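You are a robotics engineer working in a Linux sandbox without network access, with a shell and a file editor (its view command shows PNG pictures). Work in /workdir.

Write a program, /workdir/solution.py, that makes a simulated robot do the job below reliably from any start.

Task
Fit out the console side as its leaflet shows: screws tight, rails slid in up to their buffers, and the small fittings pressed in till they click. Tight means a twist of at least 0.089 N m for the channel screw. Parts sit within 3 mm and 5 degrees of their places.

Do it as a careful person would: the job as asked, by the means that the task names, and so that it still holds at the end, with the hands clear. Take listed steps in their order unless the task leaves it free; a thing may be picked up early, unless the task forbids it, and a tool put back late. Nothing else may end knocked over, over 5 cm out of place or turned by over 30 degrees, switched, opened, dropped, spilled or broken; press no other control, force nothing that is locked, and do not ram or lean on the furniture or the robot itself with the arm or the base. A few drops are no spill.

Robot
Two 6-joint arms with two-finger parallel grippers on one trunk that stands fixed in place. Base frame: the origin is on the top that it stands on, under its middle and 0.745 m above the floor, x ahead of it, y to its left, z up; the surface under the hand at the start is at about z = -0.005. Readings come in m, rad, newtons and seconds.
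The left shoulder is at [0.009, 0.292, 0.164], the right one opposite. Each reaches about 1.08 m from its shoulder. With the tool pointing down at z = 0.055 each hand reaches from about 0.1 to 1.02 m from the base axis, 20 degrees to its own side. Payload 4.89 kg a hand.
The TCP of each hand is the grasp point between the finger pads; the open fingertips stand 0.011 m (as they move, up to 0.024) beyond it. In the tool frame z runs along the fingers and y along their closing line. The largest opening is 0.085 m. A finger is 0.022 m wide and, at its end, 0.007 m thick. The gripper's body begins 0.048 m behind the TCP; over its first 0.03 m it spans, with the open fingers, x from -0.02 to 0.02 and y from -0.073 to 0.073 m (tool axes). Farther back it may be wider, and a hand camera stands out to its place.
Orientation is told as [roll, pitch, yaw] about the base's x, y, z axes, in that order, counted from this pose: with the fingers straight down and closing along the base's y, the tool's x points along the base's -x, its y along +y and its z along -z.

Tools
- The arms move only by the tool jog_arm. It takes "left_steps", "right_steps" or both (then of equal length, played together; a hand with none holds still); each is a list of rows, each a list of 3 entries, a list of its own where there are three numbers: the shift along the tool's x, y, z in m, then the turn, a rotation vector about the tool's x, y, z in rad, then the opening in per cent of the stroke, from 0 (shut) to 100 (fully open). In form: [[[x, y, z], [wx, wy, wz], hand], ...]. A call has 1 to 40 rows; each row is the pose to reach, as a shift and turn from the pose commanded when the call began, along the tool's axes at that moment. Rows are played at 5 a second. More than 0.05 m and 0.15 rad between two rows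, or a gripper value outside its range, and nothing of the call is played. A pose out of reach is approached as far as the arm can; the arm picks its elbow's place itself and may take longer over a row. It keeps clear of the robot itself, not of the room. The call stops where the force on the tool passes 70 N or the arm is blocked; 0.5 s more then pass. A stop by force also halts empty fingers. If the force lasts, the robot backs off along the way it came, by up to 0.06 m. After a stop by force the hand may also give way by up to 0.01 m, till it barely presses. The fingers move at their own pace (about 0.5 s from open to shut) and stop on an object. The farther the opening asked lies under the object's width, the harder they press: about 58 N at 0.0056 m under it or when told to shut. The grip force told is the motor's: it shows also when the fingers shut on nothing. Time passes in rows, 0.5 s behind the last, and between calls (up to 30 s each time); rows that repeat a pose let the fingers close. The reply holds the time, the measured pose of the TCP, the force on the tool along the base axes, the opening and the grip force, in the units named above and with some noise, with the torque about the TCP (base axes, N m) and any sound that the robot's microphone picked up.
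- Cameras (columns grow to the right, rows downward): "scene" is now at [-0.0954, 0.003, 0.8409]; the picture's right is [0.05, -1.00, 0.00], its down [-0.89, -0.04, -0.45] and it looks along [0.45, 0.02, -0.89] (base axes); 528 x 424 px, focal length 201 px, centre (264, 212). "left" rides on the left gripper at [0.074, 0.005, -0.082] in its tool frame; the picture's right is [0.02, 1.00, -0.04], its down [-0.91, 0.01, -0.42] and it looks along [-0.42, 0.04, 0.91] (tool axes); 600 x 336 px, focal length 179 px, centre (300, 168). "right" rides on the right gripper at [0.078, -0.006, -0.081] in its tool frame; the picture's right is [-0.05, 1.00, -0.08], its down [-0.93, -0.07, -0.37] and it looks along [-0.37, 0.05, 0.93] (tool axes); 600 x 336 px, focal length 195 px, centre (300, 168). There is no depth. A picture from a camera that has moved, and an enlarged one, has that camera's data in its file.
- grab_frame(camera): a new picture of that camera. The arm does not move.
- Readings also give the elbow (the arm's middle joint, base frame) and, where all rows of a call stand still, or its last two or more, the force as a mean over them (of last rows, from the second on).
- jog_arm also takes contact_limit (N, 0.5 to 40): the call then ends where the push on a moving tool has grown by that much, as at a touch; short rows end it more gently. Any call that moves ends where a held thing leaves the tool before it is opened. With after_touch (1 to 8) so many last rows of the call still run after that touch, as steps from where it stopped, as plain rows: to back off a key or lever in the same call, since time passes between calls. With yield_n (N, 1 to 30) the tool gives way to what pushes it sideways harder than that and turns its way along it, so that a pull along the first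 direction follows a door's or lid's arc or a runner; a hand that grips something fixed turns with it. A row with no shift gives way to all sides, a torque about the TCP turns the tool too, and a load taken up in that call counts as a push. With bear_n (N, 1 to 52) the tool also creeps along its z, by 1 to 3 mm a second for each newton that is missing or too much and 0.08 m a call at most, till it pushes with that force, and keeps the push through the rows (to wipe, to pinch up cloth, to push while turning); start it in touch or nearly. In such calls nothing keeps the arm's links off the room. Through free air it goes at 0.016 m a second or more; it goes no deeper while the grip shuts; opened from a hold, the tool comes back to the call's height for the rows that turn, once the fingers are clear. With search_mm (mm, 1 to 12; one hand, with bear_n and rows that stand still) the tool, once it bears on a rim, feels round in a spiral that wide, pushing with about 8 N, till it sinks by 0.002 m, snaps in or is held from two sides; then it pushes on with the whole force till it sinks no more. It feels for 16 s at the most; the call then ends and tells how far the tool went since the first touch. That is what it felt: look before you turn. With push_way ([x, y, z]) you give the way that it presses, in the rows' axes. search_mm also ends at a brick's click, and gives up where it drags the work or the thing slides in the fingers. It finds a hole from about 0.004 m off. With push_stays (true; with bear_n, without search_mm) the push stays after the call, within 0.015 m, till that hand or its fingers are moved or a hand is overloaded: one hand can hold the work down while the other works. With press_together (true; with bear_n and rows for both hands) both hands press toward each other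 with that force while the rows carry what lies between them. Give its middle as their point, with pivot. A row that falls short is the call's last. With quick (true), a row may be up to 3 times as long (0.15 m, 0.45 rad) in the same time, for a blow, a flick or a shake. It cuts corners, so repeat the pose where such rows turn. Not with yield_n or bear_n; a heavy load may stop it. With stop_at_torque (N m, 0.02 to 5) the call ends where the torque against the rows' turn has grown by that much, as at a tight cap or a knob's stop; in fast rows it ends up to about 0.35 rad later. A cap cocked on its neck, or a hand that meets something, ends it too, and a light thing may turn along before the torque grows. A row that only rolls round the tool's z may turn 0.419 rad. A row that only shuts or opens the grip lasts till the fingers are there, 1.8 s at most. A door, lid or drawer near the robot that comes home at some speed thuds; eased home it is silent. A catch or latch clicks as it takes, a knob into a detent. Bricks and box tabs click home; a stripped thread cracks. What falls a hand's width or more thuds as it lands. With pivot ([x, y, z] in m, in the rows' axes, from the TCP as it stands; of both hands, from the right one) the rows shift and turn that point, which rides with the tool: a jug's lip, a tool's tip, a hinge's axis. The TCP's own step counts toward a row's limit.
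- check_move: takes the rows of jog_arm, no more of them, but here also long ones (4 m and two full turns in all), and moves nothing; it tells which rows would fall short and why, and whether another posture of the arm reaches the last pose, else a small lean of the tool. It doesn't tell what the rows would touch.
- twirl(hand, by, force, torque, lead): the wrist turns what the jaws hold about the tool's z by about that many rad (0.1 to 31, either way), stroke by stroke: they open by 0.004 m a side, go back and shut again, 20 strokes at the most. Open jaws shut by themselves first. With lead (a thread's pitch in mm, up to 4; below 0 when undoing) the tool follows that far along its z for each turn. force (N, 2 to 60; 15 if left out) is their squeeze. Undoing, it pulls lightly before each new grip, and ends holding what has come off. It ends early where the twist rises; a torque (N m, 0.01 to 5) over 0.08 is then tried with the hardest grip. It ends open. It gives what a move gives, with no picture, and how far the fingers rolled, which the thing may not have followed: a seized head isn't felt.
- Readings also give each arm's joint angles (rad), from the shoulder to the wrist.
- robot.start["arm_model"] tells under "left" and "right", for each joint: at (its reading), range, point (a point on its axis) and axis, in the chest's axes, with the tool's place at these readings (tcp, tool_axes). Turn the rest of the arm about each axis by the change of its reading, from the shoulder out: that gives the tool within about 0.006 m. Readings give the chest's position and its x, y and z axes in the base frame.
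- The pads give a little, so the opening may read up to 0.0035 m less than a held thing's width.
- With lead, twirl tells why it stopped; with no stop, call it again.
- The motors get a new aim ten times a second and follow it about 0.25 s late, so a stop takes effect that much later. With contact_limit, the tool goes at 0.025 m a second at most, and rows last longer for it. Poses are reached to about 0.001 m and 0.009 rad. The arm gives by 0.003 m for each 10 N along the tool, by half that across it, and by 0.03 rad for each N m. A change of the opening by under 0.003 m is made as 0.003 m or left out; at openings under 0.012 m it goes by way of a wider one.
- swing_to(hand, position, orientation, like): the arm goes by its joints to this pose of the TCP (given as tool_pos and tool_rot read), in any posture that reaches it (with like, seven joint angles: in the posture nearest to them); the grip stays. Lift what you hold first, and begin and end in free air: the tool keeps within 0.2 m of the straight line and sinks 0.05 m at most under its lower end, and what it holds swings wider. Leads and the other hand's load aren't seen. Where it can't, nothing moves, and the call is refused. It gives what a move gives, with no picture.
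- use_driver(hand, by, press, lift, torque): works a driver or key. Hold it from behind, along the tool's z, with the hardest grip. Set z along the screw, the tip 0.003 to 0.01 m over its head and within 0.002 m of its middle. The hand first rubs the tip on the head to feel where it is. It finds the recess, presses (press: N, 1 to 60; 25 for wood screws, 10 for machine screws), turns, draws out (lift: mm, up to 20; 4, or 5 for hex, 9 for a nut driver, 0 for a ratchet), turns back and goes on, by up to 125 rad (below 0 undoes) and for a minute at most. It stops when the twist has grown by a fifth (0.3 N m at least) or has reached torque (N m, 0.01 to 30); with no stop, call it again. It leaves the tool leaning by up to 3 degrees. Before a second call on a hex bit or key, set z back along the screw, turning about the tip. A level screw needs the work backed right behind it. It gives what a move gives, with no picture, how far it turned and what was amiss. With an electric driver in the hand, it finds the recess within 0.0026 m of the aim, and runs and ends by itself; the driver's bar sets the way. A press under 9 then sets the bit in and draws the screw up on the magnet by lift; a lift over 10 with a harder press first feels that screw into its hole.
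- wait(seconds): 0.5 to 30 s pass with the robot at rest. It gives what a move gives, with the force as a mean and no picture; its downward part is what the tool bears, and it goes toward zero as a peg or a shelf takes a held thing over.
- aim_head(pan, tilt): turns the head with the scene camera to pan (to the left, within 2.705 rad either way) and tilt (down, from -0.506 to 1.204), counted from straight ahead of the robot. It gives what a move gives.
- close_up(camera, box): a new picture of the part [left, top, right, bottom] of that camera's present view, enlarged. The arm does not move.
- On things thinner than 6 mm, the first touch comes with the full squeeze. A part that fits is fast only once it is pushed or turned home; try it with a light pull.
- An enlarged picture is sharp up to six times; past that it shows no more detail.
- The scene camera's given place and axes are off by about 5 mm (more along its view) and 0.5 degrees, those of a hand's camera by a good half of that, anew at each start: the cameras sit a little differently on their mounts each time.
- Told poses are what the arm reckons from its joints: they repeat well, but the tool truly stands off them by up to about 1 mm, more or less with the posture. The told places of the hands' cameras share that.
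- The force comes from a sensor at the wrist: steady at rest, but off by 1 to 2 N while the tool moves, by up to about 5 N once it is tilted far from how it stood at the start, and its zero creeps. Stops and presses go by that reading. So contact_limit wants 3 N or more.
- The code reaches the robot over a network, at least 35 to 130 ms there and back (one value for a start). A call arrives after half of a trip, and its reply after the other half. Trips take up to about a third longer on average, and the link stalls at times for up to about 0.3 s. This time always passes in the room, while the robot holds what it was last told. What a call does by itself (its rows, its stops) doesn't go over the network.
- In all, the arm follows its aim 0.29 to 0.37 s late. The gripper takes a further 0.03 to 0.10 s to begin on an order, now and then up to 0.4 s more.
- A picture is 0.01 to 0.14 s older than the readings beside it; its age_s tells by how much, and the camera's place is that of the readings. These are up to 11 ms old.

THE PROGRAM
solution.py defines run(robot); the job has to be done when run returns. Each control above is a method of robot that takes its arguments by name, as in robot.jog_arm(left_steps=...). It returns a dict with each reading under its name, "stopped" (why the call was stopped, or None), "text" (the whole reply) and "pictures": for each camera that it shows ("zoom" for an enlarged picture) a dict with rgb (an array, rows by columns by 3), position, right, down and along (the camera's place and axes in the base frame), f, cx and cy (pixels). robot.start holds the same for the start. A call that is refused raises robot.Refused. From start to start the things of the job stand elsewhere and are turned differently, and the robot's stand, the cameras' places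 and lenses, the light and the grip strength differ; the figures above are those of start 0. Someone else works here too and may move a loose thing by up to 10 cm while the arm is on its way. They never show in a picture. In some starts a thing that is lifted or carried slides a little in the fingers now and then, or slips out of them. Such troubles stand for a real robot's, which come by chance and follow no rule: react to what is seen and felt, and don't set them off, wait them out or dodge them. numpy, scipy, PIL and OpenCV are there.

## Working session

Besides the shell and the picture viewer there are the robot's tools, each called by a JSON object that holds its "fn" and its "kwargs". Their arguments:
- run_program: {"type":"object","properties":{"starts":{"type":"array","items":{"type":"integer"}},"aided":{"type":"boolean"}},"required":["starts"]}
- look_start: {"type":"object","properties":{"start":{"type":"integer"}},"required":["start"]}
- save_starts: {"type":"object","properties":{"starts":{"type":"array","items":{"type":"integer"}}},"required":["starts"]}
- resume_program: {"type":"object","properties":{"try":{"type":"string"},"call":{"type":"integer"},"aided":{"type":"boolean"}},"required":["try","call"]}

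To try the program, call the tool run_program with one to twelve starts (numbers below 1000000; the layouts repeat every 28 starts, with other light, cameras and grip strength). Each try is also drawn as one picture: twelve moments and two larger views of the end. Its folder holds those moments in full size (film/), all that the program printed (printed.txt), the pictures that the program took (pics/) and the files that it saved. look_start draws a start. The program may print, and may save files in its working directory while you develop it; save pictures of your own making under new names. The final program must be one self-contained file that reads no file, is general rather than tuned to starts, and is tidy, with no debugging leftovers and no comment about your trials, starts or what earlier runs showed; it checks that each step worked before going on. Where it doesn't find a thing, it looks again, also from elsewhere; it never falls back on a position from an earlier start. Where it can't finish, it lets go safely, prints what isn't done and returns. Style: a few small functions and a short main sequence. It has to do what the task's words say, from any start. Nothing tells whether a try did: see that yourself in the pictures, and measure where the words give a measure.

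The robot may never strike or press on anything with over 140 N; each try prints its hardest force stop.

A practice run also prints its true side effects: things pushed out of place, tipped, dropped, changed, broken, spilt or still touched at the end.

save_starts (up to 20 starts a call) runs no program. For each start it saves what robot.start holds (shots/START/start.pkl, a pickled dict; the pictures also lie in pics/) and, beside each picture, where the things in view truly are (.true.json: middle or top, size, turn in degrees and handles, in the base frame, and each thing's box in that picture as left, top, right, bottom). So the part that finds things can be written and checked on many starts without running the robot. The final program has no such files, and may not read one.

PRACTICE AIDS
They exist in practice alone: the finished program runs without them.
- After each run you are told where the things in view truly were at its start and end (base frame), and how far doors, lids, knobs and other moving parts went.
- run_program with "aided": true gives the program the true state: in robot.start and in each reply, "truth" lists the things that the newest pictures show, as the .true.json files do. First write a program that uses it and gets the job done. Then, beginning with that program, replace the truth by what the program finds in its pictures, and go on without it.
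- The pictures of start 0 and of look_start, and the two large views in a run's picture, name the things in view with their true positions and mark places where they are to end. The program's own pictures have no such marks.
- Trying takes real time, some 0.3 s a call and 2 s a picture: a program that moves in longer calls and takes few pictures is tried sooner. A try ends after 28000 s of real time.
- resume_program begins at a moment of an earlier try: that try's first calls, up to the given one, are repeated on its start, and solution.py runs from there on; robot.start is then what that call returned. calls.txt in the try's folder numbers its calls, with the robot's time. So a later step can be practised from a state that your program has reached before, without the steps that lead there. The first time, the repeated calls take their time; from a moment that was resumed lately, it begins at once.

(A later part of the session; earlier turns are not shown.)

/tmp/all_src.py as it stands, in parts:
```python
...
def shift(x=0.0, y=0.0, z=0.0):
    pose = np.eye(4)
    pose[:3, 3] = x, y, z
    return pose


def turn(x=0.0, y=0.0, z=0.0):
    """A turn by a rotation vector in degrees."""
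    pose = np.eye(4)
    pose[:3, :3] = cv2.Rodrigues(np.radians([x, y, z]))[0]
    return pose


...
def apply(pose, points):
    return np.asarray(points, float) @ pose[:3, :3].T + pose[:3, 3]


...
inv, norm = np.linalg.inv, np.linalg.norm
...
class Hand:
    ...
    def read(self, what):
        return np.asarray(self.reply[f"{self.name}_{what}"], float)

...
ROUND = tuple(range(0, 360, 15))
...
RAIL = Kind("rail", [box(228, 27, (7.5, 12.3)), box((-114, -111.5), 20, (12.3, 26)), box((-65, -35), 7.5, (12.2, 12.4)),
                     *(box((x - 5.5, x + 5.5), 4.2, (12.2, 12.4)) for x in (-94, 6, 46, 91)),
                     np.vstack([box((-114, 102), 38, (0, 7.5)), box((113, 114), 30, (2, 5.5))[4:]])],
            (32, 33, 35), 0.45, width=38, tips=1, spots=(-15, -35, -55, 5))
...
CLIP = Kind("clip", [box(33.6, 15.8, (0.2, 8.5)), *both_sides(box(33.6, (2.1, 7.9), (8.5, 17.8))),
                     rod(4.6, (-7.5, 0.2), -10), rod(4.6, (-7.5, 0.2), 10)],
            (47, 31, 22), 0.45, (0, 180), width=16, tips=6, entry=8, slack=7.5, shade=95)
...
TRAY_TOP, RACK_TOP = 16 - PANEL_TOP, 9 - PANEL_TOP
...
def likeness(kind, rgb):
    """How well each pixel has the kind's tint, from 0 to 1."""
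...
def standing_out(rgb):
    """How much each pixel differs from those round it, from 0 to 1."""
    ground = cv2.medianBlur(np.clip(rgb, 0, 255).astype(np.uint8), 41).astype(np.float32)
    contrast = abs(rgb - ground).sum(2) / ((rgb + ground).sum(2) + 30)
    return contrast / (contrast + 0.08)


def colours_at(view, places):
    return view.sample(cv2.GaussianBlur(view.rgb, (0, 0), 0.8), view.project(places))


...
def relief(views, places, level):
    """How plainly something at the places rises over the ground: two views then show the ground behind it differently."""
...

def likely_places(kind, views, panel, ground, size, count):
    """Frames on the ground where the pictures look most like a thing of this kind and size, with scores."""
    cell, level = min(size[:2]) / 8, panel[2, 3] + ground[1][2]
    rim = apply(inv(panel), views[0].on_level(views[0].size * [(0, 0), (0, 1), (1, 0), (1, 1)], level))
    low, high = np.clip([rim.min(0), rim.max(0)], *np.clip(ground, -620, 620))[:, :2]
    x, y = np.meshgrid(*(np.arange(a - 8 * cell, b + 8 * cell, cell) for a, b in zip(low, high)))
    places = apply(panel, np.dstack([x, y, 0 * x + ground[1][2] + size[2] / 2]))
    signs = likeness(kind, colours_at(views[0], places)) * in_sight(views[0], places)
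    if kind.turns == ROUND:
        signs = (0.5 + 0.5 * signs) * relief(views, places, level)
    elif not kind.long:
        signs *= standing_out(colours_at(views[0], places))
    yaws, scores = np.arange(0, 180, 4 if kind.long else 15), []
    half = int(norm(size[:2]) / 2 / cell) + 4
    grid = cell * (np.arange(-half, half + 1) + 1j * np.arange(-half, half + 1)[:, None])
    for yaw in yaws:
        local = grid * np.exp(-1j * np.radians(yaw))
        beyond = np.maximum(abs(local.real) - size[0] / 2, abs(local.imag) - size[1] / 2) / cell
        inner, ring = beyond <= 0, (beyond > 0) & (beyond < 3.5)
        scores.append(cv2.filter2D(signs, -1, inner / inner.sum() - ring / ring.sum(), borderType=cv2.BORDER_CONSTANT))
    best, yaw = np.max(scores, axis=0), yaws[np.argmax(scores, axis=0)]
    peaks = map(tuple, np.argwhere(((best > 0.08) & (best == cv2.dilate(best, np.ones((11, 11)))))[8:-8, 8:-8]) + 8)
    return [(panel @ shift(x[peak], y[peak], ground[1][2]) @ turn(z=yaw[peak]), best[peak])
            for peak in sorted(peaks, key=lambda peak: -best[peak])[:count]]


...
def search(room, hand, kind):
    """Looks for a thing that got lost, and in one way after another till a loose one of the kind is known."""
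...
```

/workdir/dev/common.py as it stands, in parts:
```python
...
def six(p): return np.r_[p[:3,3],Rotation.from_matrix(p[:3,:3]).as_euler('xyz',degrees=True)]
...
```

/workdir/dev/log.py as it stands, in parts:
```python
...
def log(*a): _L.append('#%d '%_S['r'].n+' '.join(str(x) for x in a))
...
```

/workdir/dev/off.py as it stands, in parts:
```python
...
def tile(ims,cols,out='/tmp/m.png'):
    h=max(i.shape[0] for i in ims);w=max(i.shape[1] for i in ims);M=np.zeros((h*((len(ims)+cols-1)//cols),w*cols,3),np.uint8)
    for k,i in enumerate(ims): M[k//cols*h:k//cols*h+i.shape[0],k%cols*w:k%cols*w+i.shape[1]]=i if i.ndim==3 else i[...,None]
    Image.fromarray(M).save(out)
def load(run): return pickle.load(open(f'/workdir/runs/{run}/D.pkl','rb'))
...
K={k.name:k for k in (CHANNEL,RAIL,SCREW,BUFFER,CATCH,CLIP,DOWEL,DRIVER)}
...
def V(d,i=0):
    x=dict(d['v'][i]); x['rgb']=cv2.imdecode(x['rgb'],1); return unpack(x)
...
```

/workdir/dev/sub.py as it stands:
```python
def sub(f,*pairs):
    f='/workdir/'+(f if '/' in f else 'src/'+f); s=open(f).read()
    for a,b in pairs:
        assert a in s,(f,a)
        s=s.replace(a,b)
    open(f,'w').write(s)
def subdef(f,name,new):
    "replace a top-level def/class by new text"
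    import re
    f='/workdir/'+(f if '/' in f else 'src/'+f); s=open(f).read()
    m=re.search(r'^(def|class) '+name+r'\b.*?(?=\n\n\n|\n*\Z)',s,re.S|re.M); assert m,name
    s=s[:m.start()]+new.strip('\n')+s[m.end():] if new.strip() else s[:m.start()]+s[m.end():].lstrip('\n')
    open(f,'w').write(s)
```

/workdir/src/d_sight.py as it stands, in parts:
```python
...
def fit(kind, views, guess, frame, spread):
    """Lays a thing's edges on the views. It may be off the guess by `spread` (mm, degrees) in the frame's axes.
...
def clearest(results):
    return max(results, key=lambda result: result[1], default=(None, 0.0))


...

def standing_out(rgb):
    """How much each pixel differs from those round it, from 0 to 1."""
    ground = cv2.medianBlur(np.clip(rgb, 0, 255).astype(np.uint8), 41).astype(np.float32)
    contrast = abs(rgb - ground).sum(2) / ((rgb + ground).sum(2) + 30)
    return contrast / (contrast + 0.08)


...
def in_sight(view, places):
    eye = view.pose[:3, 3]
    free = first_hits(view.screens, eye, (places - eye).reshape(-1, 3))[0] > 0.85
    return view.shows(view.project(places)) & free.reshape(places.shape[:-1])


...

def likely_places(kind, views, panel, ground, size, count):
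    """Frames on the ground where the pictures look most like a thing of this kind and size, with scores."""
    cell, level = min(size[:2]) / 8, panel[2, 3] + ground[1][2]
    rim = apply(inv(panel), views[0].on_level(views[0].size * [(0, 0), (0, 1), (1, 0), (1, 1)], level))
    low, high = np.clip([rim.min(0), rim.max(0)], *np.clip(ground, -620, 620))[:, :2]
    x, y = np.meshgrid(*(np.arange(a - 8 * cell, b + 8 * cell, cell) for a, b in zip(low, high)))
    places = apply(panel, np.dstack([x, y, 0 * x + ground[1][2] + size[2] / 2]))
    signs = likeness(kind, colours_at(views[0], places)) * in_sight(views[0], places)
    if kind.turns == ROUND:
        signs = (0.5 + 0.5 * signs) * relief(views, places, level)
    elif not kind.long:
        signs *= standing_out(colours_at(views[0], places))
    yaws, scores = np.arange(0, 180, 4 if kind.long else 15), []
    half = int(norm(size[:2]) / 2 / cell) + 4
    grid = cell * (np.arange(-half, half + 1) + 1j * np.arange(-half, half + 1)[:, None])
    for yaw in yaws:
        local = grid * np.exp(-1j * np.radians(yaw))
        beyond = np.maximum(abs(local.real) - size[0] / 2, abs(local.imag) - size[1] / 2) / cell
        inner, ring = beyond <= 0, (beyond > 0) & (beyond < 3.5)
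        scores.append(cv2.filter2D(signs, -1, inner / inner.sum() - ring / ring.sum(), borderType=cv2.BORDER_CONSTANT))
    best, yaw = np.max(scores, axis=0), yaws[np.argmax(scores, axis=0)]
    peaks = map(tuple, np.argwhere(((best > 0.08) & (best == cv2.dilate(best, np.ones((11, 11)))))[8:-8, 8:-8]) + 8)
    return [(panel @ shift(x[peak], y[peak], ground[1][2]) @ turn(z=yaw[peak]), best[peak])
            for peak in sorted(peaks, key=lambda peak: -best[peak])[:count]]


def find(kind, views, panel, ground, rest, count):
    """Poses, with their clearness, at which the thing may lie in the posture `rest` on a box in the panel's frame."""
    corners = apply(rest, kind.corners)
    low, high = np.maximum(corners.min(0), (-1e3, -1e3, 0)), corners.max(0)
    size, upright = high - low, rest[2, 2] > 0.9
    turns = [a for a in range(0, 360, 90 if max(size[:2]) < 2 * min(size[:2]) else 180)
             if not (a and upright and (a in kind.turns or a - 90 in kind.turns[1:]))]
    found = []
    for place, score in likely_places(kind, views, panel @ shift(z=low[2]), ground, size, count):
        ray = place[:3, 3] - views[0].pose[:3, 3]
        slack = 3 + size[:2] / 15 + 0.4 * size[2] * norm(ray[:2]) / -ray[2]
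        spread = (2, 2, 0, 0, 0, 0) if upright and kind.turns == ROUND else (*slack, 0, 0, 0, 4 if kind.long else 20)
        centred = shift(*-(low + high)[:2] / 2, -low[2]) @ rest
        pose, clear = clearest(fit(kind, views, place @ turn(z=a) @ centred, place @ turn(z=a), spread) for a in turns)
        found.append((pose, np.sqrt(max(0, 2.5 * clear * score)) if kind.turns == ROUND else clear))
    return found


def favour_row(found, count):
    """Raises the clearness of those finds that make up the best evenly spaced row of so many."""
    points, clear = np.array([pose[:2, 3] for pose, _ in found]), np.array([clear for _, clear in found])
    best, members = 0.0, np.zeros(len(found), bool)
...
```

```bash
cd /workdir && cat build.sh dev/log.py dev/off.py dev/surv.py dev/sub.py; ls runs | tail -50 | tr '\n' ' '
```

```text
#!/bin/bash
# build.sh [dev main]
cd /workdir; cat src/*.py > solution.py
if [ -n "$1" ]; then cat dev/common.py "$@" >> solution.py; fi
python3 -m py_compile solution.py
# ---- logging wrappers (development only)
import sys as _sys, traceback as _tb
TN={CHANNEL:('runner channel',3.75),RAIL:('runner rail',13),SCREW:('channel screw',8),BUFFER:('runner buffer',10.5),CATCH:('release catch',5),CLIP:('panel clip',5),DOWEL:('fluted dowel',15),DRIVER:('electric cross screwdriver',153),BIT:('electric cross screwdriver',153)}
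_L=[]; _D=[]; _S={}
import time as _time; _t0=_time.time()
def log(*a): _L.append('#%d '%_S['r'].n+' '.join(str(x) for x in a))
def note(*a): log('!!',*a); print('#%d'%_S['r'].n,*a)
def _r(v,n=1): return '['+' '.join('%.*f'%(n,x) for x in v)+']'
def _truth(kind,P):
    T=[(shift(*1000*np.array(t['centre']))@turn(z=t['yaw']-90*(kind is CLIP)),t['tilt']) for t in _S['r'].now if kind in TN and t['name']==TN[kind][0]]
    if not T: return ''
    Q,t=min(T,key=lambda t:gap(t[0],P)[0]); e=to_six(inv(P@shift(z=TN[kind][1]))@Q)
    return 'true'+_r(e[[0,1,2,5]] if kind.turns!=ROUND else e[:3])+'t%d'%t
_refit=refit
def refit(kind,views,guess,frame,*spread):
    P,q=_refit(kind,views,guess,frame,*spread); who=_sys._getframe(1).f_code.co_name.replace('<genexpr>','spot')
    log(' ',who,kind.name,'%.2f'%q,_r(to_six(inv(guess)@P)),_truth(kind,P))
    _D.append(dict(tag=who,n=_S['r'].n,kind=kind.name,v=[dict(pack(v),rgb=cv2.imencode('.png',np.clip(v.rgb,0,255).astype(np.uint8))[1],screens=v.screens) for v in views],guess=guess,frame=frame,spread=spread,P=P,q=q,T=_S['r'].now,L=_S['left'].pose,R=_S['right'].pose))
    return P,q
_find=find
def find(kind,views,panel,grounds,rest,count):
    F=_find(kind,views,panel,grounds,rest,count); log(' find',kind.name,*['%.2f'%q+_r(apply(inv(panel),P[:3,3])[:2],0) for P,q in sorted(F,key=lambda r:-r[1])[:9] if q>.3])
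    _D.append(dict(tag='find',n=_S['r'].n,kind=kind.name,v=[dict(pack(view),rgb=cv2.imencode('.png',np.clip(view.rgb,0,255).astype(np.uint8))[1],screens=view.screens) for view in views],PN=panel,grounds=grounds,rest=rest,count=count,F=F,T=_S['r'].now))
    return F
_hi=Hand.__init__
def _hinit(s,robot,name): _hi(s,robot,name); _S[name]=s
Hand.__init__=_hinit
def _ljog(s,*poses,**kw):
    r=_jog(s,*poses,**kw); x=extra(s.reply).replace('the force on the tool changed by as much as was asked; the commanded pose now lies on the row\'s line, as far along as the tool got','touch')
    o={k:v for k,v in kw.items() if k in('bear_n','search_mm','contact_limit')}
    if x or o: log('   jog',s.name[0],_r(apply(inv(s.panel if s.panel is not None else np.eye(4)),(s.load_pose if s.load else s.pose)[:3,3])),'F',_r(s.read('contact_force'),0),'w%.1f'%s.width,*['%s=%s'%(k[:4],v) for k,v in o.items()],x[:260])
    if r and 'as much as' not in r and 'search_mm' not in kw or 'leant' in x or 'thud' in x: note('STOP',x[:120])
    return r
Hand.jog=_ljog
_ti=Trouble.__init__
def _tinit(s,*a): _ti(s,*a); note('TROUBLE',str(a[0])[:100])
Trouble.__init__=_tinit
def _wrap(name,f):
    g=globals()[name]
    def w(*a,**k):
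        r=g(*a,**k); f(r,*a,**k); return r
    globals()[name]=w
def _p(P):
    P=inv(_S['left'].panel)@P; return _r([*P[:3,3],np.degrees(np.arccos(np.clip(P[2,2],-1,1))),np.degrees(np.arctan2(P[1,2],P[0,2])) if abs(P[2,2])<.999 else heading(P)],0)
_wrap('plan_grasp',lambda r,room,hand,kind,*a:note('no plan',kind.name) if not r[0] else log('PLAN',kind.name,'at',_p(r[0].pose),'tool',_p(r[0].pose@r[0].hold@DOWN),'c%.0f w%.0f'%(r[0].cost,r[0].width),'goal',_p(r[1]),'tool',_p(r[1]@r[0].hold@DOWN)))
def _ap(r,room,kind,views,point):
    log('LOCATE',kind.name,'%.2f'%r[1],*([] if r[0] is None else [_p(r[0]),_truth(kind,r[0])])); keep('any',*views,what=kind.name,point=point,P=r[0],q=r[1]); _snap(room)
_wrap('any_pose',_ap)
_wrap('shows_hole',lambda r,*a:log('hole',r))
_wrap('changes',lambda r,room,*a:log('CHANGES',*['%.1f'%s+_r(six(inv(room.panel)@p)[[0,1,2]],0) for p,s in r[:3]]))
_wrap('take',lambda r,room,hand,g:r or note('not taken',g.thing.kind.name,'w%.1f'%hand.width,g.thing in room.things))
_wrap('calibrate',lambda r,hand,panel:(log('cal',hand.name,_r(six(hand.panel)),_r(to_six(inv(panel)@hand.panel)),hand.white),_D.append(dict(tag='cal',hand=hand.name,PN=hand.panel,c=hand.correction,m=hand.mount,white=hand.white))))
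_wrap('find_driver',lambda r,room,*a:log('bench',*[t.kind.name+_r(six(t.pose)[[0,1,5]],0) for t in room.things]))
_wrap('height_over',lambda r,*a:log('   height %.1f'%r))
_run=run
def run(robot):
    robot=_S['r']=Spy(robot); ud=robot._r.use_driver
    def use_driver(**k):
        robot.n+=1; r=ud(**k); log('   driver',extra(r)[:300],r['right_ft_torque']); return r
    robot.use_driver=use_driver
    try: (globals().get('trial') or _run)(robot)
    except Exception: note(_tb.format_exc()[-500:])
    finally:
        open('log.txt','w').write('\n'.join(_L)+'\n'); _pk.dump(_D,open('D.pkl','wb')); print('calls',robot.n,'cpu %.0f real %.0f'%(_time.process_time(),_time.time()-_t0))
def _snap(room):
    _S['room']=room
    _D.append(dict(tag='snap',n=_S['r'].n,kind='',things=[(t.kind.name,t.pose.round(4).tolist(),t.fitted,t.margin) for t in room.things],load={h:_S[h].load and (_S[h].load.kind.name,_S[h].load.pose.round(5).tolist()) for h in('left','right')}))
_fp=fit_part
def fit_part(room,hand,kind,seat): _snap(room); log('PART',kind.name); return _fp(room,hand,kind,seat)
_ts=tighten_screws
def tighten_screws(room,*a): _snap(room); log('PART driver'); return _ts(room,*a)
def restore(robot):
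    K={k.name:k for k in list(SEATS)+[DRIVER,STAND,LEAFLET]}; H=[]
    for n in('left','right'):
        r=robot.wait(seconds=.5); r['pictures']=robot.grab_frame(camera=n)['pictures']; robot.start=r; h=Hand(robot,n); H.append(h)
        h.opening=min(85,h.width) if h.read('finger_force')<5 else 0
        h.panel,h.correction,h.mount,h.white=[np.array(x) for x in STATE[n]]
    room=Room(H[0].panel)
    def ortho(p): p=np.array(p); p[:3,:3]=Rotation.from_matrix(p[:3,:3]).as_matrix(); return p
    room.things=[Thing(K[k],ortho(p),f,m) for k,p,f,m in STATE['things']]
    return room,*H
def keep(tag,*vs,**k): _D.append(dict(tag=tag,n=_S['r'].n,kind='',v=[dict(pack(v),rgb=cv2.imencode('.png',np.clip(v.rgb,0,255).astype(np.uint8))[1],screens=v.screens) for v in vs],T=_S['r'].now,**k))
def _tp(): return [_r(to_six(inv(_S['left'].panel)@shift(*1000*np.array(t['centre'])))[:2]) for t in _S['r'].now if t['name']=='console side']
_wrap('follow_panel',lambda r,room,hand,*o:log('FOLLOW',_r(six(hand.panel)[[0,1,5]]),'true',*_tp()))
TN[STAND]=('tool block',29)
_note=note
def note(*a):
    _S['notes']=_S.get('notes',0)+1
    (_note if _S['notes']<8 else lambda *a:log('!!',*a))(*a)
import glob,json,pickle,sys,time,re
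_src=''.join(open(f).read() for f in sorted(glob.glob('/workdir/src/*.py')))
open('/tmp/all_src.py','w').write(_src)
exec(compile(_src,'/tmp/all_src.py','exec'))
from PIL import Image
np.set_printoptions(precision=2,suppress=True,linewidth=200)
def six(p): return np.r_[p[:3,3],Rotation.from_matrix(p[:3,:3]).as_euler('xyz',degrees=True)]
def loadpic(f,corr=np.eye(4)):
    p=json.load(open(f[:-4]+'.json'));p['rgb']=np.array(Image.open(f).convert('RGB'));return View(p,corr)
def unpack(d):
    v=View.__new__(View);v.__dict__.update(d);v.rgb=v.rgb.astype(np.float32);return v
def ortho(v,P,xr,yr,s,gamma=1,grid=10):
    xs=np.arange(xr[0],xr[1],1/s);ys=np.arange(yr[1],yr[0],-1/s)
    X,Y=np.meshgrid(xs,ys);px=v.project(apply(P,np.dstack([X,Y,0*X]))).astype(np.float32)
    im=cv2.remap(v.rgb,px,None,cv2.INTER_CUBIC);im=(255*(np.clip(im,0,255)/255)**gamma).astype(np.uint8)
    if grid:
        for x in range(int(np.ceil(xr[0]/grid))*grid,int(xr[1]),grid):
            c=int(round((x-xr[0])*s));im[::4,min(c,im.shape[1]-1)]=(0,255,0);cv2.putText(im,str(x),(c+1,10),0,.33,(255,255,0))
        for y in range(int(np.ceil(yr[0]/grid))*grid,int(yr[1]),grid):
            r=min(int(round((yr[1]-y)*s)),im.shape[0]-1);im[r,::4]=(0,255,0);cv2.putText(im,str(y),(1,r-1),0,.33,(255,255,0))
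    return im
def tile(ims,cols,out='/tmp/m.png'):
    h=max(i.shape[0] for i in ims);w=max(i.shape[1] for i in ims);M=np.zeros((h*((len(ims)+cols-1)//cols),w*cols,3),np.uint8)
    for k,i in enumerate(ims): M[k//cols*h:k//cols*h+i.shape[0],k%cols*w:k%cols*w+i.shape[1]]=i if i.ndim==3 else i[...,None]
    Image.fromarray(M).save(out)
def load(run): return pickle.load(open(f'/workdir/runs/{run}/D.pkl','rb'))
def small(im,s): return cv2.resize(np.asarray(im).astype(np.uint8),None,fx=s,fy=s,interpolation=cv2.INTER_AREA)
K={k.name:k for k in (CHANNEL,RAIL,SCREW,BUFFER,CATCH,CLIP,DOWEL,DRIVER)}
TN={CHANNEL:('runner channel',3.75),RAIL:('runner rail',13),SCREW:('channel screw',8),BUFFER:('runner buffer',10.5),CATCH:('release catch',5),CLIP:('panel clip',5),DOWEL:('fluted dowel',15),DRIVER:('electric cross screwdriver',153)}
def truth(kind,src): return [(shift(*1000*np.array(t['centre']))@turn(z=t['yaw']-90*(kind is CLIP))@shift(z=-TN[kind][1]),t['tilt']) for t in src if t['name']==TN[kind][0]]
def whiteof(D):
    PN=[d for d in D if d['tag']=='cal'][0]['PN']; v=unpack([d for d in D if d['tag']=='done'][0]['v']); wh=np.median(v.sample(v.rgb,v.project(apply(PN,[(x,0,0) for x in range(-30,60,10)]))),0); return wh/wh.mean()
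def viewof(d,wh=1,hand='L',PN=None):
    v=unpack(d['v']); v.rgb=(v.rgb/wh).astype(np.float32)
    if 'screens' not in d['v']:
        v.screens=[] if 'scene' in d['tag'] else finger_solids(d[hand],d['w'] if hand=='L' else 70)
        if PN is not None: v.screens.append(planes_of(box((195,435),(-140,40),(-42,TRAY_TOP)))@inv(PN))
    return v
def draw(v,items,s=1,crop=None):
    im=np.clip(v.rgb,0,255).astype(np.uint8); im=cv2.resize(im,None,fx=s,fy=s,interpolation=cv2.INTER_CUBIC if s>1 else cv2.INTER_AREA)
    for kind,P,*txt in items:
        t=Trace(kind,P,v,.3)
        px=(v.project(apply(P,t.points))+.5)*s
        for p,i in zip(px,t.inside): im[int(p[1]),int(p[0])]=(0,255,0) if i else (255,255,0)
        if txt and len(px): cv2.putText(im,txt[0],tuple(px.mean(0).astype(int)+(8,0)),0,.4,(0,255,255))
    if crop and len(px):
        c=np.clip(px.mean(0).astype(int),(crop[0]//2,crop[1]//2),(im.shape[1]-crop[0]//2,im.shape[0]-crop[1]//2)); im=im[c[1]-crop[1]//2:c[1]+crop[1]//2,c[0]-crop[0]//2:c[0]+crop[0]//2]
    return im
K.update({k.name:k for k in (BIT,STAND,LEAFLET)})
def V(d,i=0):
    x=dict(d['v'][i]); x['rgb']=cv2.imdecode(x['rgb'],1); return unpack(x)
def at(D,n,kind=None): return [d for d in D if d.get('n')==n and kind in(None,d['kind'])][-1]
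def roomof(D,n=1e9):
    s=[d for d in D if d['tag']=='snap' and d['n']<=n][-1]; room=Room([d for d in D if d['tag']=='cal'][1]['PN'])
    room.things=[Thing(K[k],np.array(p),f,m) for k,p,f,m in s['things']]; return room
def dd(D,n,i=-1,s=.7):
    d=[d for d in D if d.get('n')==n and 'v' in d][i]; return draw(V(d),[(K[d['kind']],d['P'])] if 'P' in d else [],s=s)
def track(D,name,a=0,b=1e9,near=None,r=15):
    PN=[d for d in D if d['tag']=='cal'][1]['PN']; last=None
    for d in D:
        if a<=d.get('n',-1)<=b and d.get('T'):
            H=[(*apply(inv(PN),1000*np.array(t['centre'])).round(1).tolist(),t.get('yaw'),t.get('tilt')) for t in d['T'] if t['name']==name]
            H=[h for h in H if near is None or norm(np.subtract(h[:2],near))<r]
            if H and H!=last: print(d['n'],H)
            last=H or last
def fakehand(room,side=1):
    class H:
        aim=room.panel@shift(0,0,200); width=20
        def grip(o): pass
        def reaches(*a): return True
    H.side=side; H.opening=20; H.load=None; H.neutral=turn(z=-45*side)@DOWN; H.aim=H.aim@H.neutral; return H
def pp(room,P): P=inv(room.panel)@P; return np.round([*P[:3,3],np.degrees(np.arccos(np.clip(P[2,2],-1,1))),np.degrees(np.arctan2(P[1,2],P[0,2]))]).astype(int)
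def glances(run):
    # picture number of each grab_frame call of the left hand
    L=sorted((int(re.search(r'(\d+)_left.png',f).group(1)),f) for f in glob.glob(f'runs/{run}/pics/*_left.png'))
    C=[int(l.split()[0]) for l in open(f'runs/{run}/calls.txt') if 'grab_frame' in l]
    return dict(zip(C[::-1],[f for _,f in L][::-1]))
# benchmark of first surveys: python3 dev/surv.py KIND [runs glob]  (uses /tmp/surv.pkl cache)
exec(open('/workdir/dev/off.py').read())
import os
from multiprocessing import Pool
cv2.setNumThreads(1)
SL={'clip':[(330,-23.4),(395,-23.4)],'catch':[(270,20.3),(360,20.3)],'screw':[(u,-71.4) for u in range(240,400,50)],'dowel':[(u,-115) for u in range(215,420,40)]}
C=pickle.load(open('/tmp/surv.pkl','rb')) if os.path.exists('/tmp/surv.pkl') else {}
new=False
for run in sorted(glob.glob('/workdir/runs/05[2-9]_*')+glob.glob('/workdir/runs/046_*')+glob.glob('/workdir/runs/0[6-9]*')):
    run=run.split('/')[-1]
    if run in C or not os.path.exists(f'/workdir/runs/{run}/D.pkl'): continue
    D=load(run); C[run]={}; new=True
    for k in SEATS:
        F=[d for d in D if d['tag']=='find' and d['kind']==k.name][:2]
        if len(F)<2: continue
        T=SL.get(k.name) or next(([apply(inv(F[0]['PN']),P[:3,3])[:2] for P,_ in truth(k,d['T'])] for d in D if len(truth(k,d.get('T') or []))==2),None)
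        if T is not None: C[run][k.name]=(F,np.array(T))
if new: pickle.dump(C,open('/tmp/surv.pkl','wb'))
def one(run):
    F,T=C[run][kind.name]; PN=F[0]['PN']
    R=[r for d in F for r in find(kind,[V(d,i) for i in range(len(d['v']))],PN,d['grounds'],d['rest'],d['count'])]
    if kind.turns==ROUND: R=favour_row(R,len(T))
    xy=np.array([apply(inv(PN),P[:3,3])[:2] for P,q in R]); q=np.array([q for P,q in R]); d=norm(xy[:,None]-T,axis=2)
    good=(d<6)*q[:,None]; false=q*(d.min(1)>=6)
    return run,good.max(0).min(),false.max(),xy[false.argmax()].round(),max(d[good.argmax(0),range(len(T))]*(good.max(0)>0))
if __name__=='__main__':
  for name in sys.argv[1].split(','):
    kind=K[name]; runs={r.split('_')[1]:r for r in sorted(C) if name in C[r]}; t=time.time()
    with Pool(2) as p: R=p.map(one,list(runs.values()))
    R.sort(key=lambda r:r[1]-r[2])
    print(name,len(R),'median true %.2f false %.2f'%(np.median([r[1] for r in R]),np.median([r[2] for r in R])),'max false %.2f err %.1f'%(max(r[2] for r in R),max(r[4] for r in R)),'%ds'%(time.time()-t))
    print('  ',*['%s %.2f/%.2f@%d,%d;'%(r[0].replace('start',''),r[1],r[2],*r[3]) for r in R[:7]])
def sub(f,*pairs):
    f='/workdir/'+(f if '/' in f else 'src/'+f); s=open(f).read()
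    for a,b in pairs:
        assert a in s,(f,a)
        s=s.replace(a,b)
    open(f,'w').write(s)
def subdef(f,name,new):
    "replace a top-level def/class by new text"
    import re
    f='/workdir/'+(f if '/' in f else 'src/'+f); s=open(f).read()
    m=re.search(r'^(def|class) '+name+r'\b.*?(?=\n\n\n|\n*\Z)',s,re.S|re.M); assert m,name
    s=s[:m.start()]+new.strip('\n')+s[m.end():] if new.strip() else s[:m.start()]+s[m.end():].lstrip('\n')
    open(f,'w').write(s)
046_start42 047_start2 048_start3 049_start11 049_start3 049_start6 050_start0 051_start0 051_start12 051_start17 051_start7 052_start19 053_start11 053_start13 053_start15 053_start16 053_start2 053_start3 053_start32 053_start36 053_start39 053_start42 054_start15 055_start33 055_start43 055_start60 056_start56 056_start57 056_start61 056_start62 056_start63 056_start65 056_start66 056_start68 056_start70 056_start72 056_start73 056_start74 057_start58 057_start59 057_start62 057_start64 057_start67 057_start68 057_start69 057_start71 057_start75 057_start88 057_start89 057_start96 
```

```bash
cd /workdir && cp -r src bak/src_ctx10a && cat > /tmp/a.py <<'E'
exec(open('/workdir/dev/off.py').read())
C=pickle.load(open('/tmp/surv.pkl','rb'))
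ims=[]
for run in ['057_start96','057_start89','057_start68','056_start73']:
    F,T=C[run]['clip']; d=F[0]; PN=d['PN']; views=[V(d,i) for i in range(2)]
    x,y=np.meshgrid(np.arange(180,450,1.),np.arange(55,-155,-1.))
    level=PN[2,3]+TRAY_TOP
    pl=apply(PN,np.dstack([x,y,0*x+TRAY_TOP+9]))
    for v in views: ims.append(np.clip(colours_at(v,pl)*1.4,0,255).astype(np.uint8))
    x,y=np.meshgrid(np.arange(180,450,2.),np.arange(55,-155,-2.))
    pl=apply(PN,np.dstack([x,y,0*x+TRAY_TOP+9]))
    c=colours_at(views[0],pl)
    for s in (likeness(CLIP,c),standing_out(c),relief(views,pl,level)):
        ims.append(cv2.resize((255*s).astype(np.uint8),None,fx=2,fy=2))
tile(ims,5)
E
python3 /tmp/a.py
```

```text
(no output)
```

View /tmp/m.png

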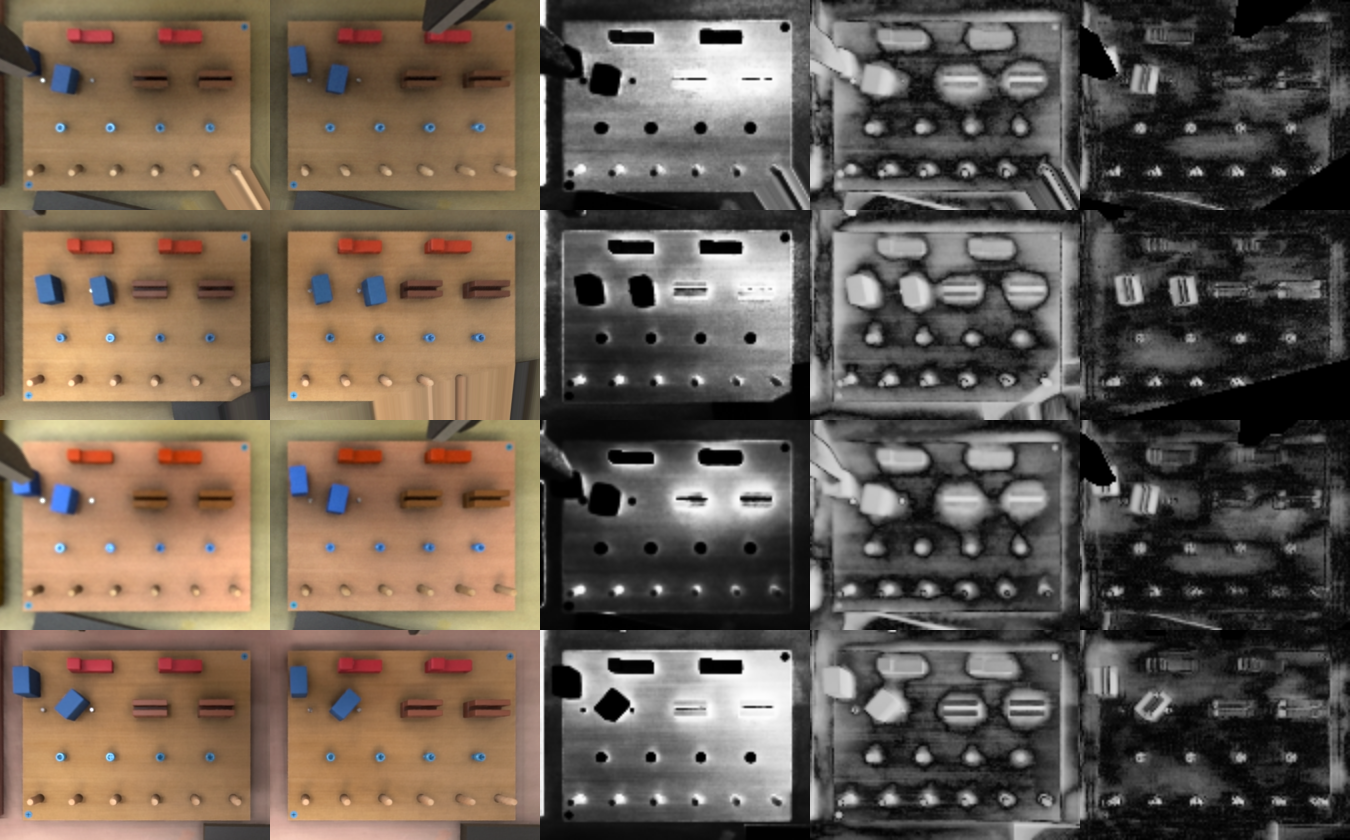

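```bash
cd /workdir && sed -i 's/^cv2.setNumThreads(1)$/cv2.setNumThreads(1); exec(os.environ.get("PATCH",""))/' dev/surv.py && for p in "CLIP.slack=13" "CLIP.tint=None" "CLIP.slack=14;CLIP.shade=130"; do echo "$p"; PATCH="$p" python3 dev/surv.py clip; done
```

```text
CLIP.slack=13
clip 40 median true 0.58 false 0.34 max false 0.64 err 4.7 46s
   056_72 0.00/0.39@225,-6; 053_16 0.00/0.39@225,-7; 046_12 0.00/0.34@285,-145; 057_96 0.00/0.24@226,-8; 055_60 0.22/0.38@236,-50; 057_62 0.51/0.64@343,-147; 056_73 0.52/0.54@235,-2;
CLIP.tint=None
clip 40 median true 0.54 false 0.54 max false 0.68 err 3.1 37s
   056_63 0.00/0.57@251,-23; 053_16 0.00/0.43@254,-31; 057_96 0.11/0.51@246,-21; 057_68 0.11/0.50@207,-3; 046_12 0.14/0.50@247,-20; 055_60 0.51/0.68@217,-34; 057_69 0.43/0.55@209,-22;
CLIP.slack=14;CLIP.shade=130
clip 40 median true 0.55 false 0.37 max false 0.58 err 6.0 47s
   056_63 0.00/0.46@338,-6; 053_16 0.00/0.45@233,-18; 056_72 0.00/0.39@225,-6; 056_57 0.00/0.36@190,11; 055_60 0.00/0.35@240,-49; 046_12 0.13/0.47@343,-5; 056_70 0.17/0.52@249,8;
```

```bash
cd /workdir && cat > dev/cand.py <<'E'
# candidate stage only: python3 dev/cand.py KIND  (PATCH env)
exec(open('/workdir/dev/off.py').read())
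import os,inspect as _i
C=pickle.load(open('/tmp/surv.pkl','rb'))
def patch(name,*pairs):
    s=re.search(r'^def '+name+r'\b.*?(?=\n\n\n)',_src,re.S|re.M).group(0)
    for a,b in pairs:
        assert a in s,a; s=s.replace(a,b)
    exec(s,globals())
def bench(name,tol=6):
    kind=K[name]; out=[]
    for run in {r.split('_')[1]:r for r in sorted(C) if name in C[r]}.values():
        F,T=C[run][name]; PN=F[0]['PN']; res=[]
        for d in F:
            c=apply(d['rest'],kind.corners); low,high=np.maximum(c.min(0),(-1e3,-1e3,0)),c.max(0)
            L=likely_places(kind,[V(d,i) for i in range(len(d['v']))],PN@shift(z=low[2]),d['grounds'],high-low,30)
            xy=np.array([apply(inv(PN),P[:3,3])[:2] for P,q in L]+[(9e3,0)]); dd_=norm(xy[:,None]-T,axis=2)
            res.append([(k,L[k][1]) if dd_[k,j]<tol else (99,0) for j,k in enumerate(dd_.argmin(0))])
        res=np.array(res); out.append((run,res[...,0].min(0).max(),res[...,0].max(),res[...,1].max(0).min()))
    out.sort(key=lambda r:(-r[1],-r[2]))
    print(name,'median score %.2f'%np.median([o[3] for o in out]),'one view misses',sum(o[2]>9 for o in out),*['%s %d/%d %.2f;'%(o[0].replace('start',''),*o[1:]) for o in out[:6]])
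E
cat > /tmp/a.py <<'E'
exec(open('/workdir/dev/cand.py').read())
bench('clip')
for sl,sh in ((7.5,95),(13,95),(13,999)):
  CLIP.slack=sl; CLIP.shade=sh
  for expr in ("np.clip(1-2*np.log(1/1)*0-g/np.median(g),0,1)*2","np.clip(np.log(np.median(g)/(g+3)),0,2)"):
    patch('likely_places',("signs *= standing_out(colours_at(views[0], places))","g=colours_at(views[0], places).mean(2); signs *= "+expr))
    print(sl,sh,expr[:12]); bench('clip')
E
python3 /tmp/a.py
```

```text
clip median score 0.27 one view misses 37 046_12 99/99 0.00; 053_16 99/99 0.00; 046_17 99/99 0.00; 046_18 99/99 0.00; 053_3 99/99 0.00; 055_60 99/99 0.00;
7.5 95 np.clip(1-2*
clip median score 0.41 one view misses 37 053_16 99/99 0.00; 046_17 99/99 0.00; 046_18 99/99 0.00; 053_32 99/99 0.00; 053_3 99/99 0.00; 055_60 99/99 0.00;
7.5 95 np.clip(np.l
clip median score 0.29 one view misses 35 046_17 99/99 0.00; 053_3 99/99 0.00; 055_60 99/99 0.00; 056_57 99/99 0.00; 057_68 99/99 0.00; 056_73 99/99 0.00;
13 95 np.clip(1-2*
clip median score 0.37 one view misses 40 046_12 99/99 0.00; 046_17 99/99 0.00; 046_18 99/99 0.00; 053_32 99/99 0.00; 053_42 99/99 0.00; 052_19 99/99 0.00;
13 95 np.clip(np.l
clip median score 0.32 one view misses 40 046_18 99/99 0.00; 052_19 99/99 0.00; 053_3 99/99 0.00; 056_57 99/99 0.00; 057_68 99/99 0.00; 056_74 99/99 0.00;
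13 999 np.clip(1-2*
clip median score 0.35 one view misses 40 046_12 99/99 0.00; 046_17 99/99 0.00; 046_18 99/99 0.00; 053_32 99/99 0.00; 053_42 99/99 0.00; 052_19 99/99 0.00;
13 999 np.clip(np.l
clip median score 0.31 one view misses 39 046_18 99/99 0.00; 052_19 99/99 0.00; 053_3 99/99 0.00; 056_57 99/99 0.00; 057_68 99/99 0.00; 056_74 99/99 0.00;
```

```bash
cd /workdir && cat > /tmp/a.py <<'E'
exec(open('/workdir/dev/cand.py').read())
CLIP.slack=13
patch('likely_places',("signs *= standing_out(colours_at(views[0], places))","g=colours_at(views[0], places).mean(2); signs *= np.clip(1-g/np.median(g),0,1)*2; SG.append(signs)"),("    peaks = map","    SG.append(best*2)\n    peaks = map"))
SG=[]
for run in ['046_start18','053_start3','055_start60','057_start68']:
    F,T=C[run]['clip']; PN=F[0]['PN']
    for d in F:
        c=apply(d['rest'],CLIP.corners); low,high=np.maximum(c.min(0),(-1e3,-1e3,0)),c.max(0)
        L=likely_places(CLIP,[V(d,i) for i in range(2)],PN,d['grounds'],high-low,4)
        print(run,*[(six(inv(PN)@P)[[0,1,5]].round().tolist(),round(float(q),2)) for P,q in L])
tile([cv2.resize((np.clip(s[::-1]/1.5,0,1)*255).astype(np.uint8),None,fx=2,fy=2) for s in SG],4)
E
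python3 /tmp/a.py
```

```text
046_start18 ([394.0, -29.0, 0.0], 0.48) ([331.0, -29.0, 0.0], 0.45) ([357.0, 34.0, 0.0], 0.29) ([406.0, 40.0, 165.0], 0.27)
046_start18 ([389.0, -25.0, 0.0], 0.58) ([325.0, -25.0, 0.0], 0.49) ([272.0, 34.0, 0.0], 0.38) ([250.0, -25.0, 90.0], 0.29)
053_start3 ([396.0, -17.0, -0.0], 0.34) ([398.0, -28.0, -0.0], 0.32) ([337.0, -28.0, -0.0], 0.3) ([266.0, 9.0, 165.0], 0.24)
053_start3 ([325.0, -28.0, -0.0], 0.39) ([264.0, 5.0, -0.0], 0.38) ([379.0, -22.0, 90.0], 0.38) ([406.0, -24.0, 15.0], 0.27)
055_start60 ([333.0, -26.0, 0.0], 0.42) ([385.0, -22.0, 90.0], 0.29) ([375.0, 11.0, 15.0], 0.19) ([229.0, -36.0, 105.0], 0.19)
055_start60 ([389.0, -24.0, 0.0], 0.49) ([325.0, -26.0, 165.0], 0.45) ([264.0, 5.0, 0.0], 0.31) ([221.0, 39.0, 15.0], 0.29)
057_start68 ([404.0, -22.0, 90.0], 0.31) ([325.0, -30.0, 150.0], 0.31) ([363.0, 33.0, -0.0], 0.28) ([383.0, -24.0, 90.0], 0.28)
057_start68 ([379.0, -21.0, 90.0], 0.44) ([229.0, -17.0, 105.0], 0.41) ([369.0, 35.0, 15.0], 0.35) ([315.0, -24.0, 90.0], 0.34)
```

View /tmp/m.png

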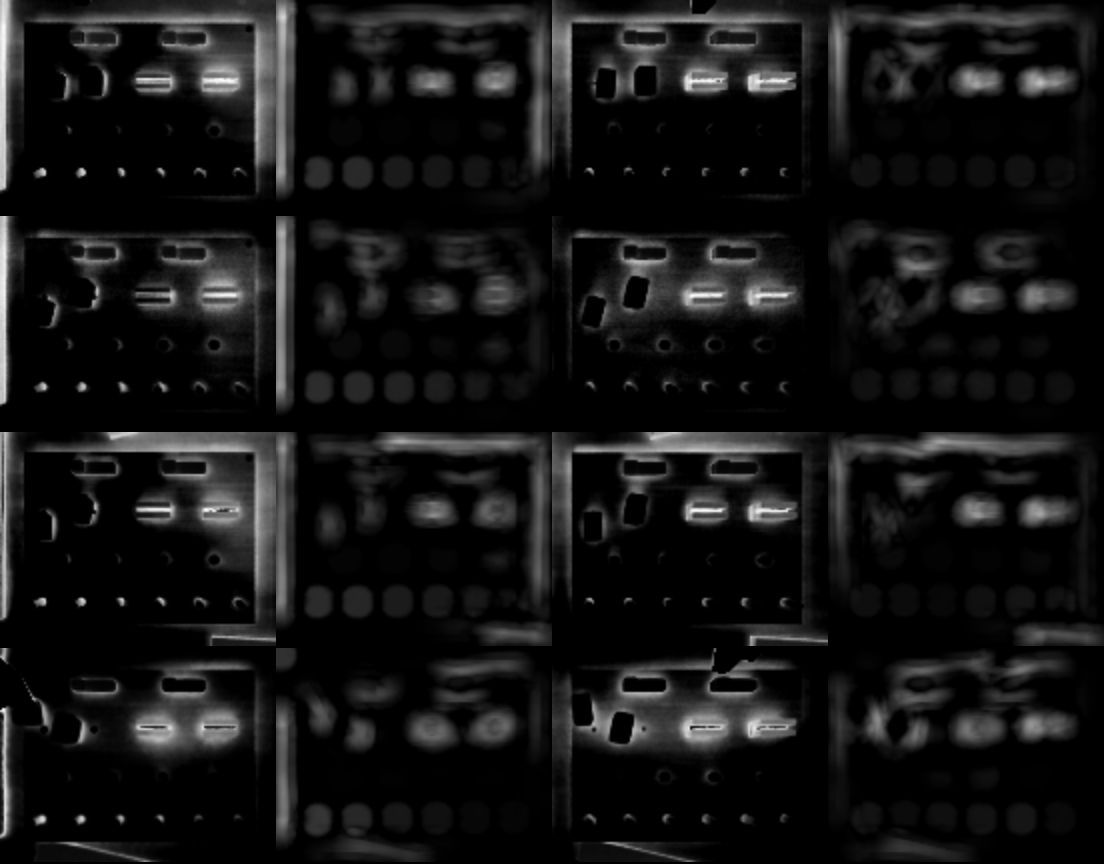

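```bash
cd /workdir && cat > /tmp/e.py <<'E'
exec(open('dev/sub.py').read())
sub('d_sight.py',
('''def standing_out(rgb):
    """How much each pixel differs from those round it, from 0 to 1."""
    ground = cv2.medianBlur(np.clip(rgb, 0, 255).astype(np.uint8), 41).astype(np.float32)
''','''def standing_out(rgb):
    """How much each pixel differs from those round it, from 0 to 1."""
    ground = cv2.medianBlur(np.clip(rgb, 0, 255).astype(np.uint8), 41).astype(np.float32)
'''),
('''def likely_places(kind''','''def signs_of(kind, views, places, level):
    """How much each of the places looks like a part of such a thing, from 0 to 1."""
    rgb = colours_at(views[0], places)
    if kind is CLIP:
        return np.clip(1 - rgb.mean(2) / np.median(rgb), 0, 1) ** 2
    if kind.turns == ROUND:
        return (0.5 + 0.5 * likeness(kind, rgb)) * relief(views, places, level)
    return likeness(kind, rgb) * (1 if kind.long else standing_out(rgb))


def likely_places(kind'''),
('''    signs = likeness(kind, colours_at(views[0], places)) * in_sight(views[0], places)
    if kind.turns == ROUND:
        signs = (0.5 + 0.5 * signs) * relief(views, places, level)
    elif not kind.long:
        signs *= standing_out(colours_at(views[0], places))
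    yaws, scores = np.arange(0, 180, 4 if kind.long else 15), []
''','''    signs = signs_of(kind, views, places, level) * in_sight(views[0], places)
    yaws, scores = np.arange(0, 180, 4 if size[0] > 4 * size[1] else 15), []
'''))
subdef('d_sight.py','find','''
def find(kind, views, panel, ground, rest, count):
    """Poses, with their clearness, at which the thing may stand in the posture `rest` on a box in the panel's frame."""
    corners = apply(rest, kind.corners)
    low, high = np.maximum(corners.min(0), (-1e3, -1e3, 0)), corners.max(0)
    size = high - low
    if kind is CLIP:  # it is coloured like the tray, so the dark groove in its top is looked for
        size *= (1, 0.35, 1.8)
    turns = [a for a in range(0, 360, 90 if max(size[:2]) < 2 * min(size[:2]) else 180)
             if not (a and (a in kind.turns or a - 90 in kind.turns[1:]))]
    found = []
    for place, score in likely_places(kind, views, panel @ shift(z=low[2]), ground, size, count):
        ray = place[:3, 3] - views[0].pose[:3, 3]
        slack = 3 + size[:2] / 15 + 0.4 * size[2] * norm(ray[:2]) / -ray[2]
        spread = ((2, 2, 0, 0, 0, 0) if kind.turns == ROUND else (5, 2, 0, 0, 0, 4) if kind is CLIP
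                  else (*slack, 0, 0, 0, 4 if kind.long else 20))
        centred = shift(*-(low + high)[:2] / 2, -low[2]) @ rest
        pose, clear = clearest(fit(kind, views, place @ turn(z=a) @ centred, place @ turn(z=a), spread) for a in turns)
        found.append((pose, np.sqrt(max(0, 2.5 * clear * score)) if kind.turns == ROUND or kind is CLIP else clear))
    return found
''')
E
python3 /tmp/e.py; cat > /tmp/a.py <<'E'
exec(open('/workdir/dev/cand.py').read())
bench('clip')
E
python3 /tmp/a.py;  for p in "CLIP.slack=7.5" "CLIP.slack=13" "CLIP.slack=15;CLIP.shade=999"; do echo "$p"; PATCH="$p" python3 dev/surv.py clip; done
```

```text
clip median score 0.15 one view misses 38 046_18 99/99 0.00; 052_19 99/99 0.00; 053_3 99/99 0.00; 056_73 99/99 0.00; 056_74 99/99 0.00; 057_62 99/99 0.00;
CLIP.slack=7.5
clip 40 median true 0.71 false 0.24 max false 0.38 err 1.7 71s
   056_70 0.62/0.38@238,3; 057_68 0.48/0.23@217,-8; 053_32 0.54/0.25@347,33; 057_96 0.57/0.28@221,-7; 053_42 0.69/0.35@238,2; 056_73 0.59/0.24@246,-5; 053_3 0.59/0.24@394,-16;
CLIP.slack=13
clip 40 median true 0.63 false 0.33 max false 0.47 err 1.8 73s
   056_57 0.52/0.45@314,-26; 056_61 0.58/0.47@312,-25; 057_68 0.54/0.37@226,-9; 057_96 0.55/0.35@222,-9; 057_62 0.54/0.32@233,-5; 053_42 0.61/0.39@238,2; 057_69 0.52/0.28@224,-24;
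CLIP.slack=15;CLIP.shade=999
clip 40 median true 0.62 false 0.37 max false 0.48 err 1.8 71s
   056_57 0.51/0.46@314,-26; 053_32 0.52/0.44@235,-51; 053_36 0.51/0.42@311,-21; 052_19 0.59/0.48@399,-135; 056_61 0.58/0.46@316,-24; 057_68 0.54/0.38@226,-10; 057_62 0.53/0.34@232,-5;
```

```bash
cd /workdir; for k in clip screw dowel catch buffer rail channel driver; do echo -n "$k: "; for r in runs/05[5-7]_*; do grep -h " spot $k" $r/log.txt | awk -v r=${r#runs/} '{print $4, r, $1}' ; done | python3 -c "
import sys,collections
d=collections.defaultdict(float)
for l in sys.stdin:
    q,r,n=l.split(); d[r.replace('start','')+n]=max(d[r.replace('start','')+n],float(q))
v=sorted((q,k) for k,q in d.items()); print(len(v),'median',v[len(v)//2][0],'n<.6',sum(q<.6 for q,k in v),*['%.2f@%s'%x for x in v[:12]])"; done
```

```text
clip: 108 median 1.23 n<.6 6 0.03@056_73#604 0.09@057_96#632 0.17@057_89#615 0.30@057_96#575 0.45@057_96#593 0.51@057_96#587 0.79@056_73#571 0.85@056_73#573 0.85@056_73#616 0.89@057_89#555 0.90@056_70#585 0.90@057_96#673
screw: 200 median 1.66 n<.6 0 1.32@056_72#190 1.36@056_74#223 1.37@056_66#250 1.37@056_74#179 1.37@056_74#201 1.37@056_74#251 1.38@057_59#223 1.38@057_69#261 1.38@057_69#308 1.38@057_96#151 1.39@056_66#206 1.39@057_69#283
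dowel: 602 median 0.89 n<.6 157 0.04@056_68#1833 0.04@057_89#918 0.05@057_62#1323 0.07@056_68#1436 0.09@057_62#1325 0.10@057_96#1187 0.11@056_65#1128 0.11@057_62#1793 0.11@057_62#895 0.14@056_65#1092 0.14@057_89#920 0.14@057_96#1416
catch: 112 median 1.05 n<.6 0 0.66@056_68#523 0.67@056_57#646 0.71@056_57#616 0.75@056_57#644 0.77@056_68#525 0.80@057_58#530 0.81@056_57#614 0.85@056_57#519 0.85@056_57#675 0.86@057_58#528 0.86@057_64#536 0.86@057_64#538
buffer: 113 median 1.4 n<.6 1 0.00@055_60#402 0.78@056_65#359 0.79@056_65#442 0.81@056_65#440 0.89@056_65#367 0.92@056_74#399 0.92@056_74#401 0.93@056_65#365 1.27@056_65#471 1.30@056_65#469 1.32@057_64#357 1.33@057_59#332
rail: 105 median 1.27 n<.6 0 1.05@057_68#426 1.06@056_68#428 1.10@056_72#397 1.10@056_72#428 1.11@057_68#424 1.12@056_66#460 1.12@056_68#426 1.12@056_72#426 1.13@056_66#454 1.13@056_66#462 1.13@056_68#395 1.13@057_62#416
channel: 131 median 1.26 n<.6 19 0.01@057_75#140 0.04@057_69#147 0.07@056_66#134 0.35@057_88#283 0.37@057_88#328 0.39@057_88#232 0.40@057_88#244 0.41@057_88#349 0.41@057_88#373 0.46@057_88#181 0.46@057_88#265 0.47@057_88#193
driver: 50 median 0.92 n<.6 0 0.74@057_67#285 0.78@056_74#288 0.79@057_59#261 0.82@056_73#284 0.82@057_62#267 0.82@057_75#319 0.83@055_33#266 0.83@057_67#283 0.83@057_89#265 0.85@056_56#268 0.86@055_43#252 0.88@055_60#332
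```

```bash
cd /workdir && cat > /tmp/a.py <<'E'
exec(open('/workdir/dev/off.py').read())
C=pickle.load(open('/tmp/surv.pkl','rb'))
ims=[]
for run in ['057_start88','057_start89','057_start68']:
    F,T=C[run]['rail']; 
    d=F[0]; PN=d['PN']; v=V(d,0)
    x,y=np.meshgrid(np.arange(-590,-130,1.5),np.arange(260,-260,-1.5))
    pl=apply(PN,np.dstack([x,y,0*x+RACK_TOP+13]))
    ims.append(np.clip(colours_at(v,pl),0,255).astype(np.uint8))
    x,y=np.meshgrid(np.arange(-590,-130,4.5),np.arange(260,-260,-4.5))
    pl=apply(PN,np.dstack([x,y,0*x+RACK_TOP+13]))
    c=colours_at(v,pl)
    for s in (likeness(RAIL,c),standing_out(c),likeness(RAIL,c)*standing_out(c)):
        ims.append(cv2.resize((255*s).astype(np.uint8),None,fx=3,fy=3))
tile(ims,4)
E
python3 /tmp/a.py
```

```text
(no output)
```

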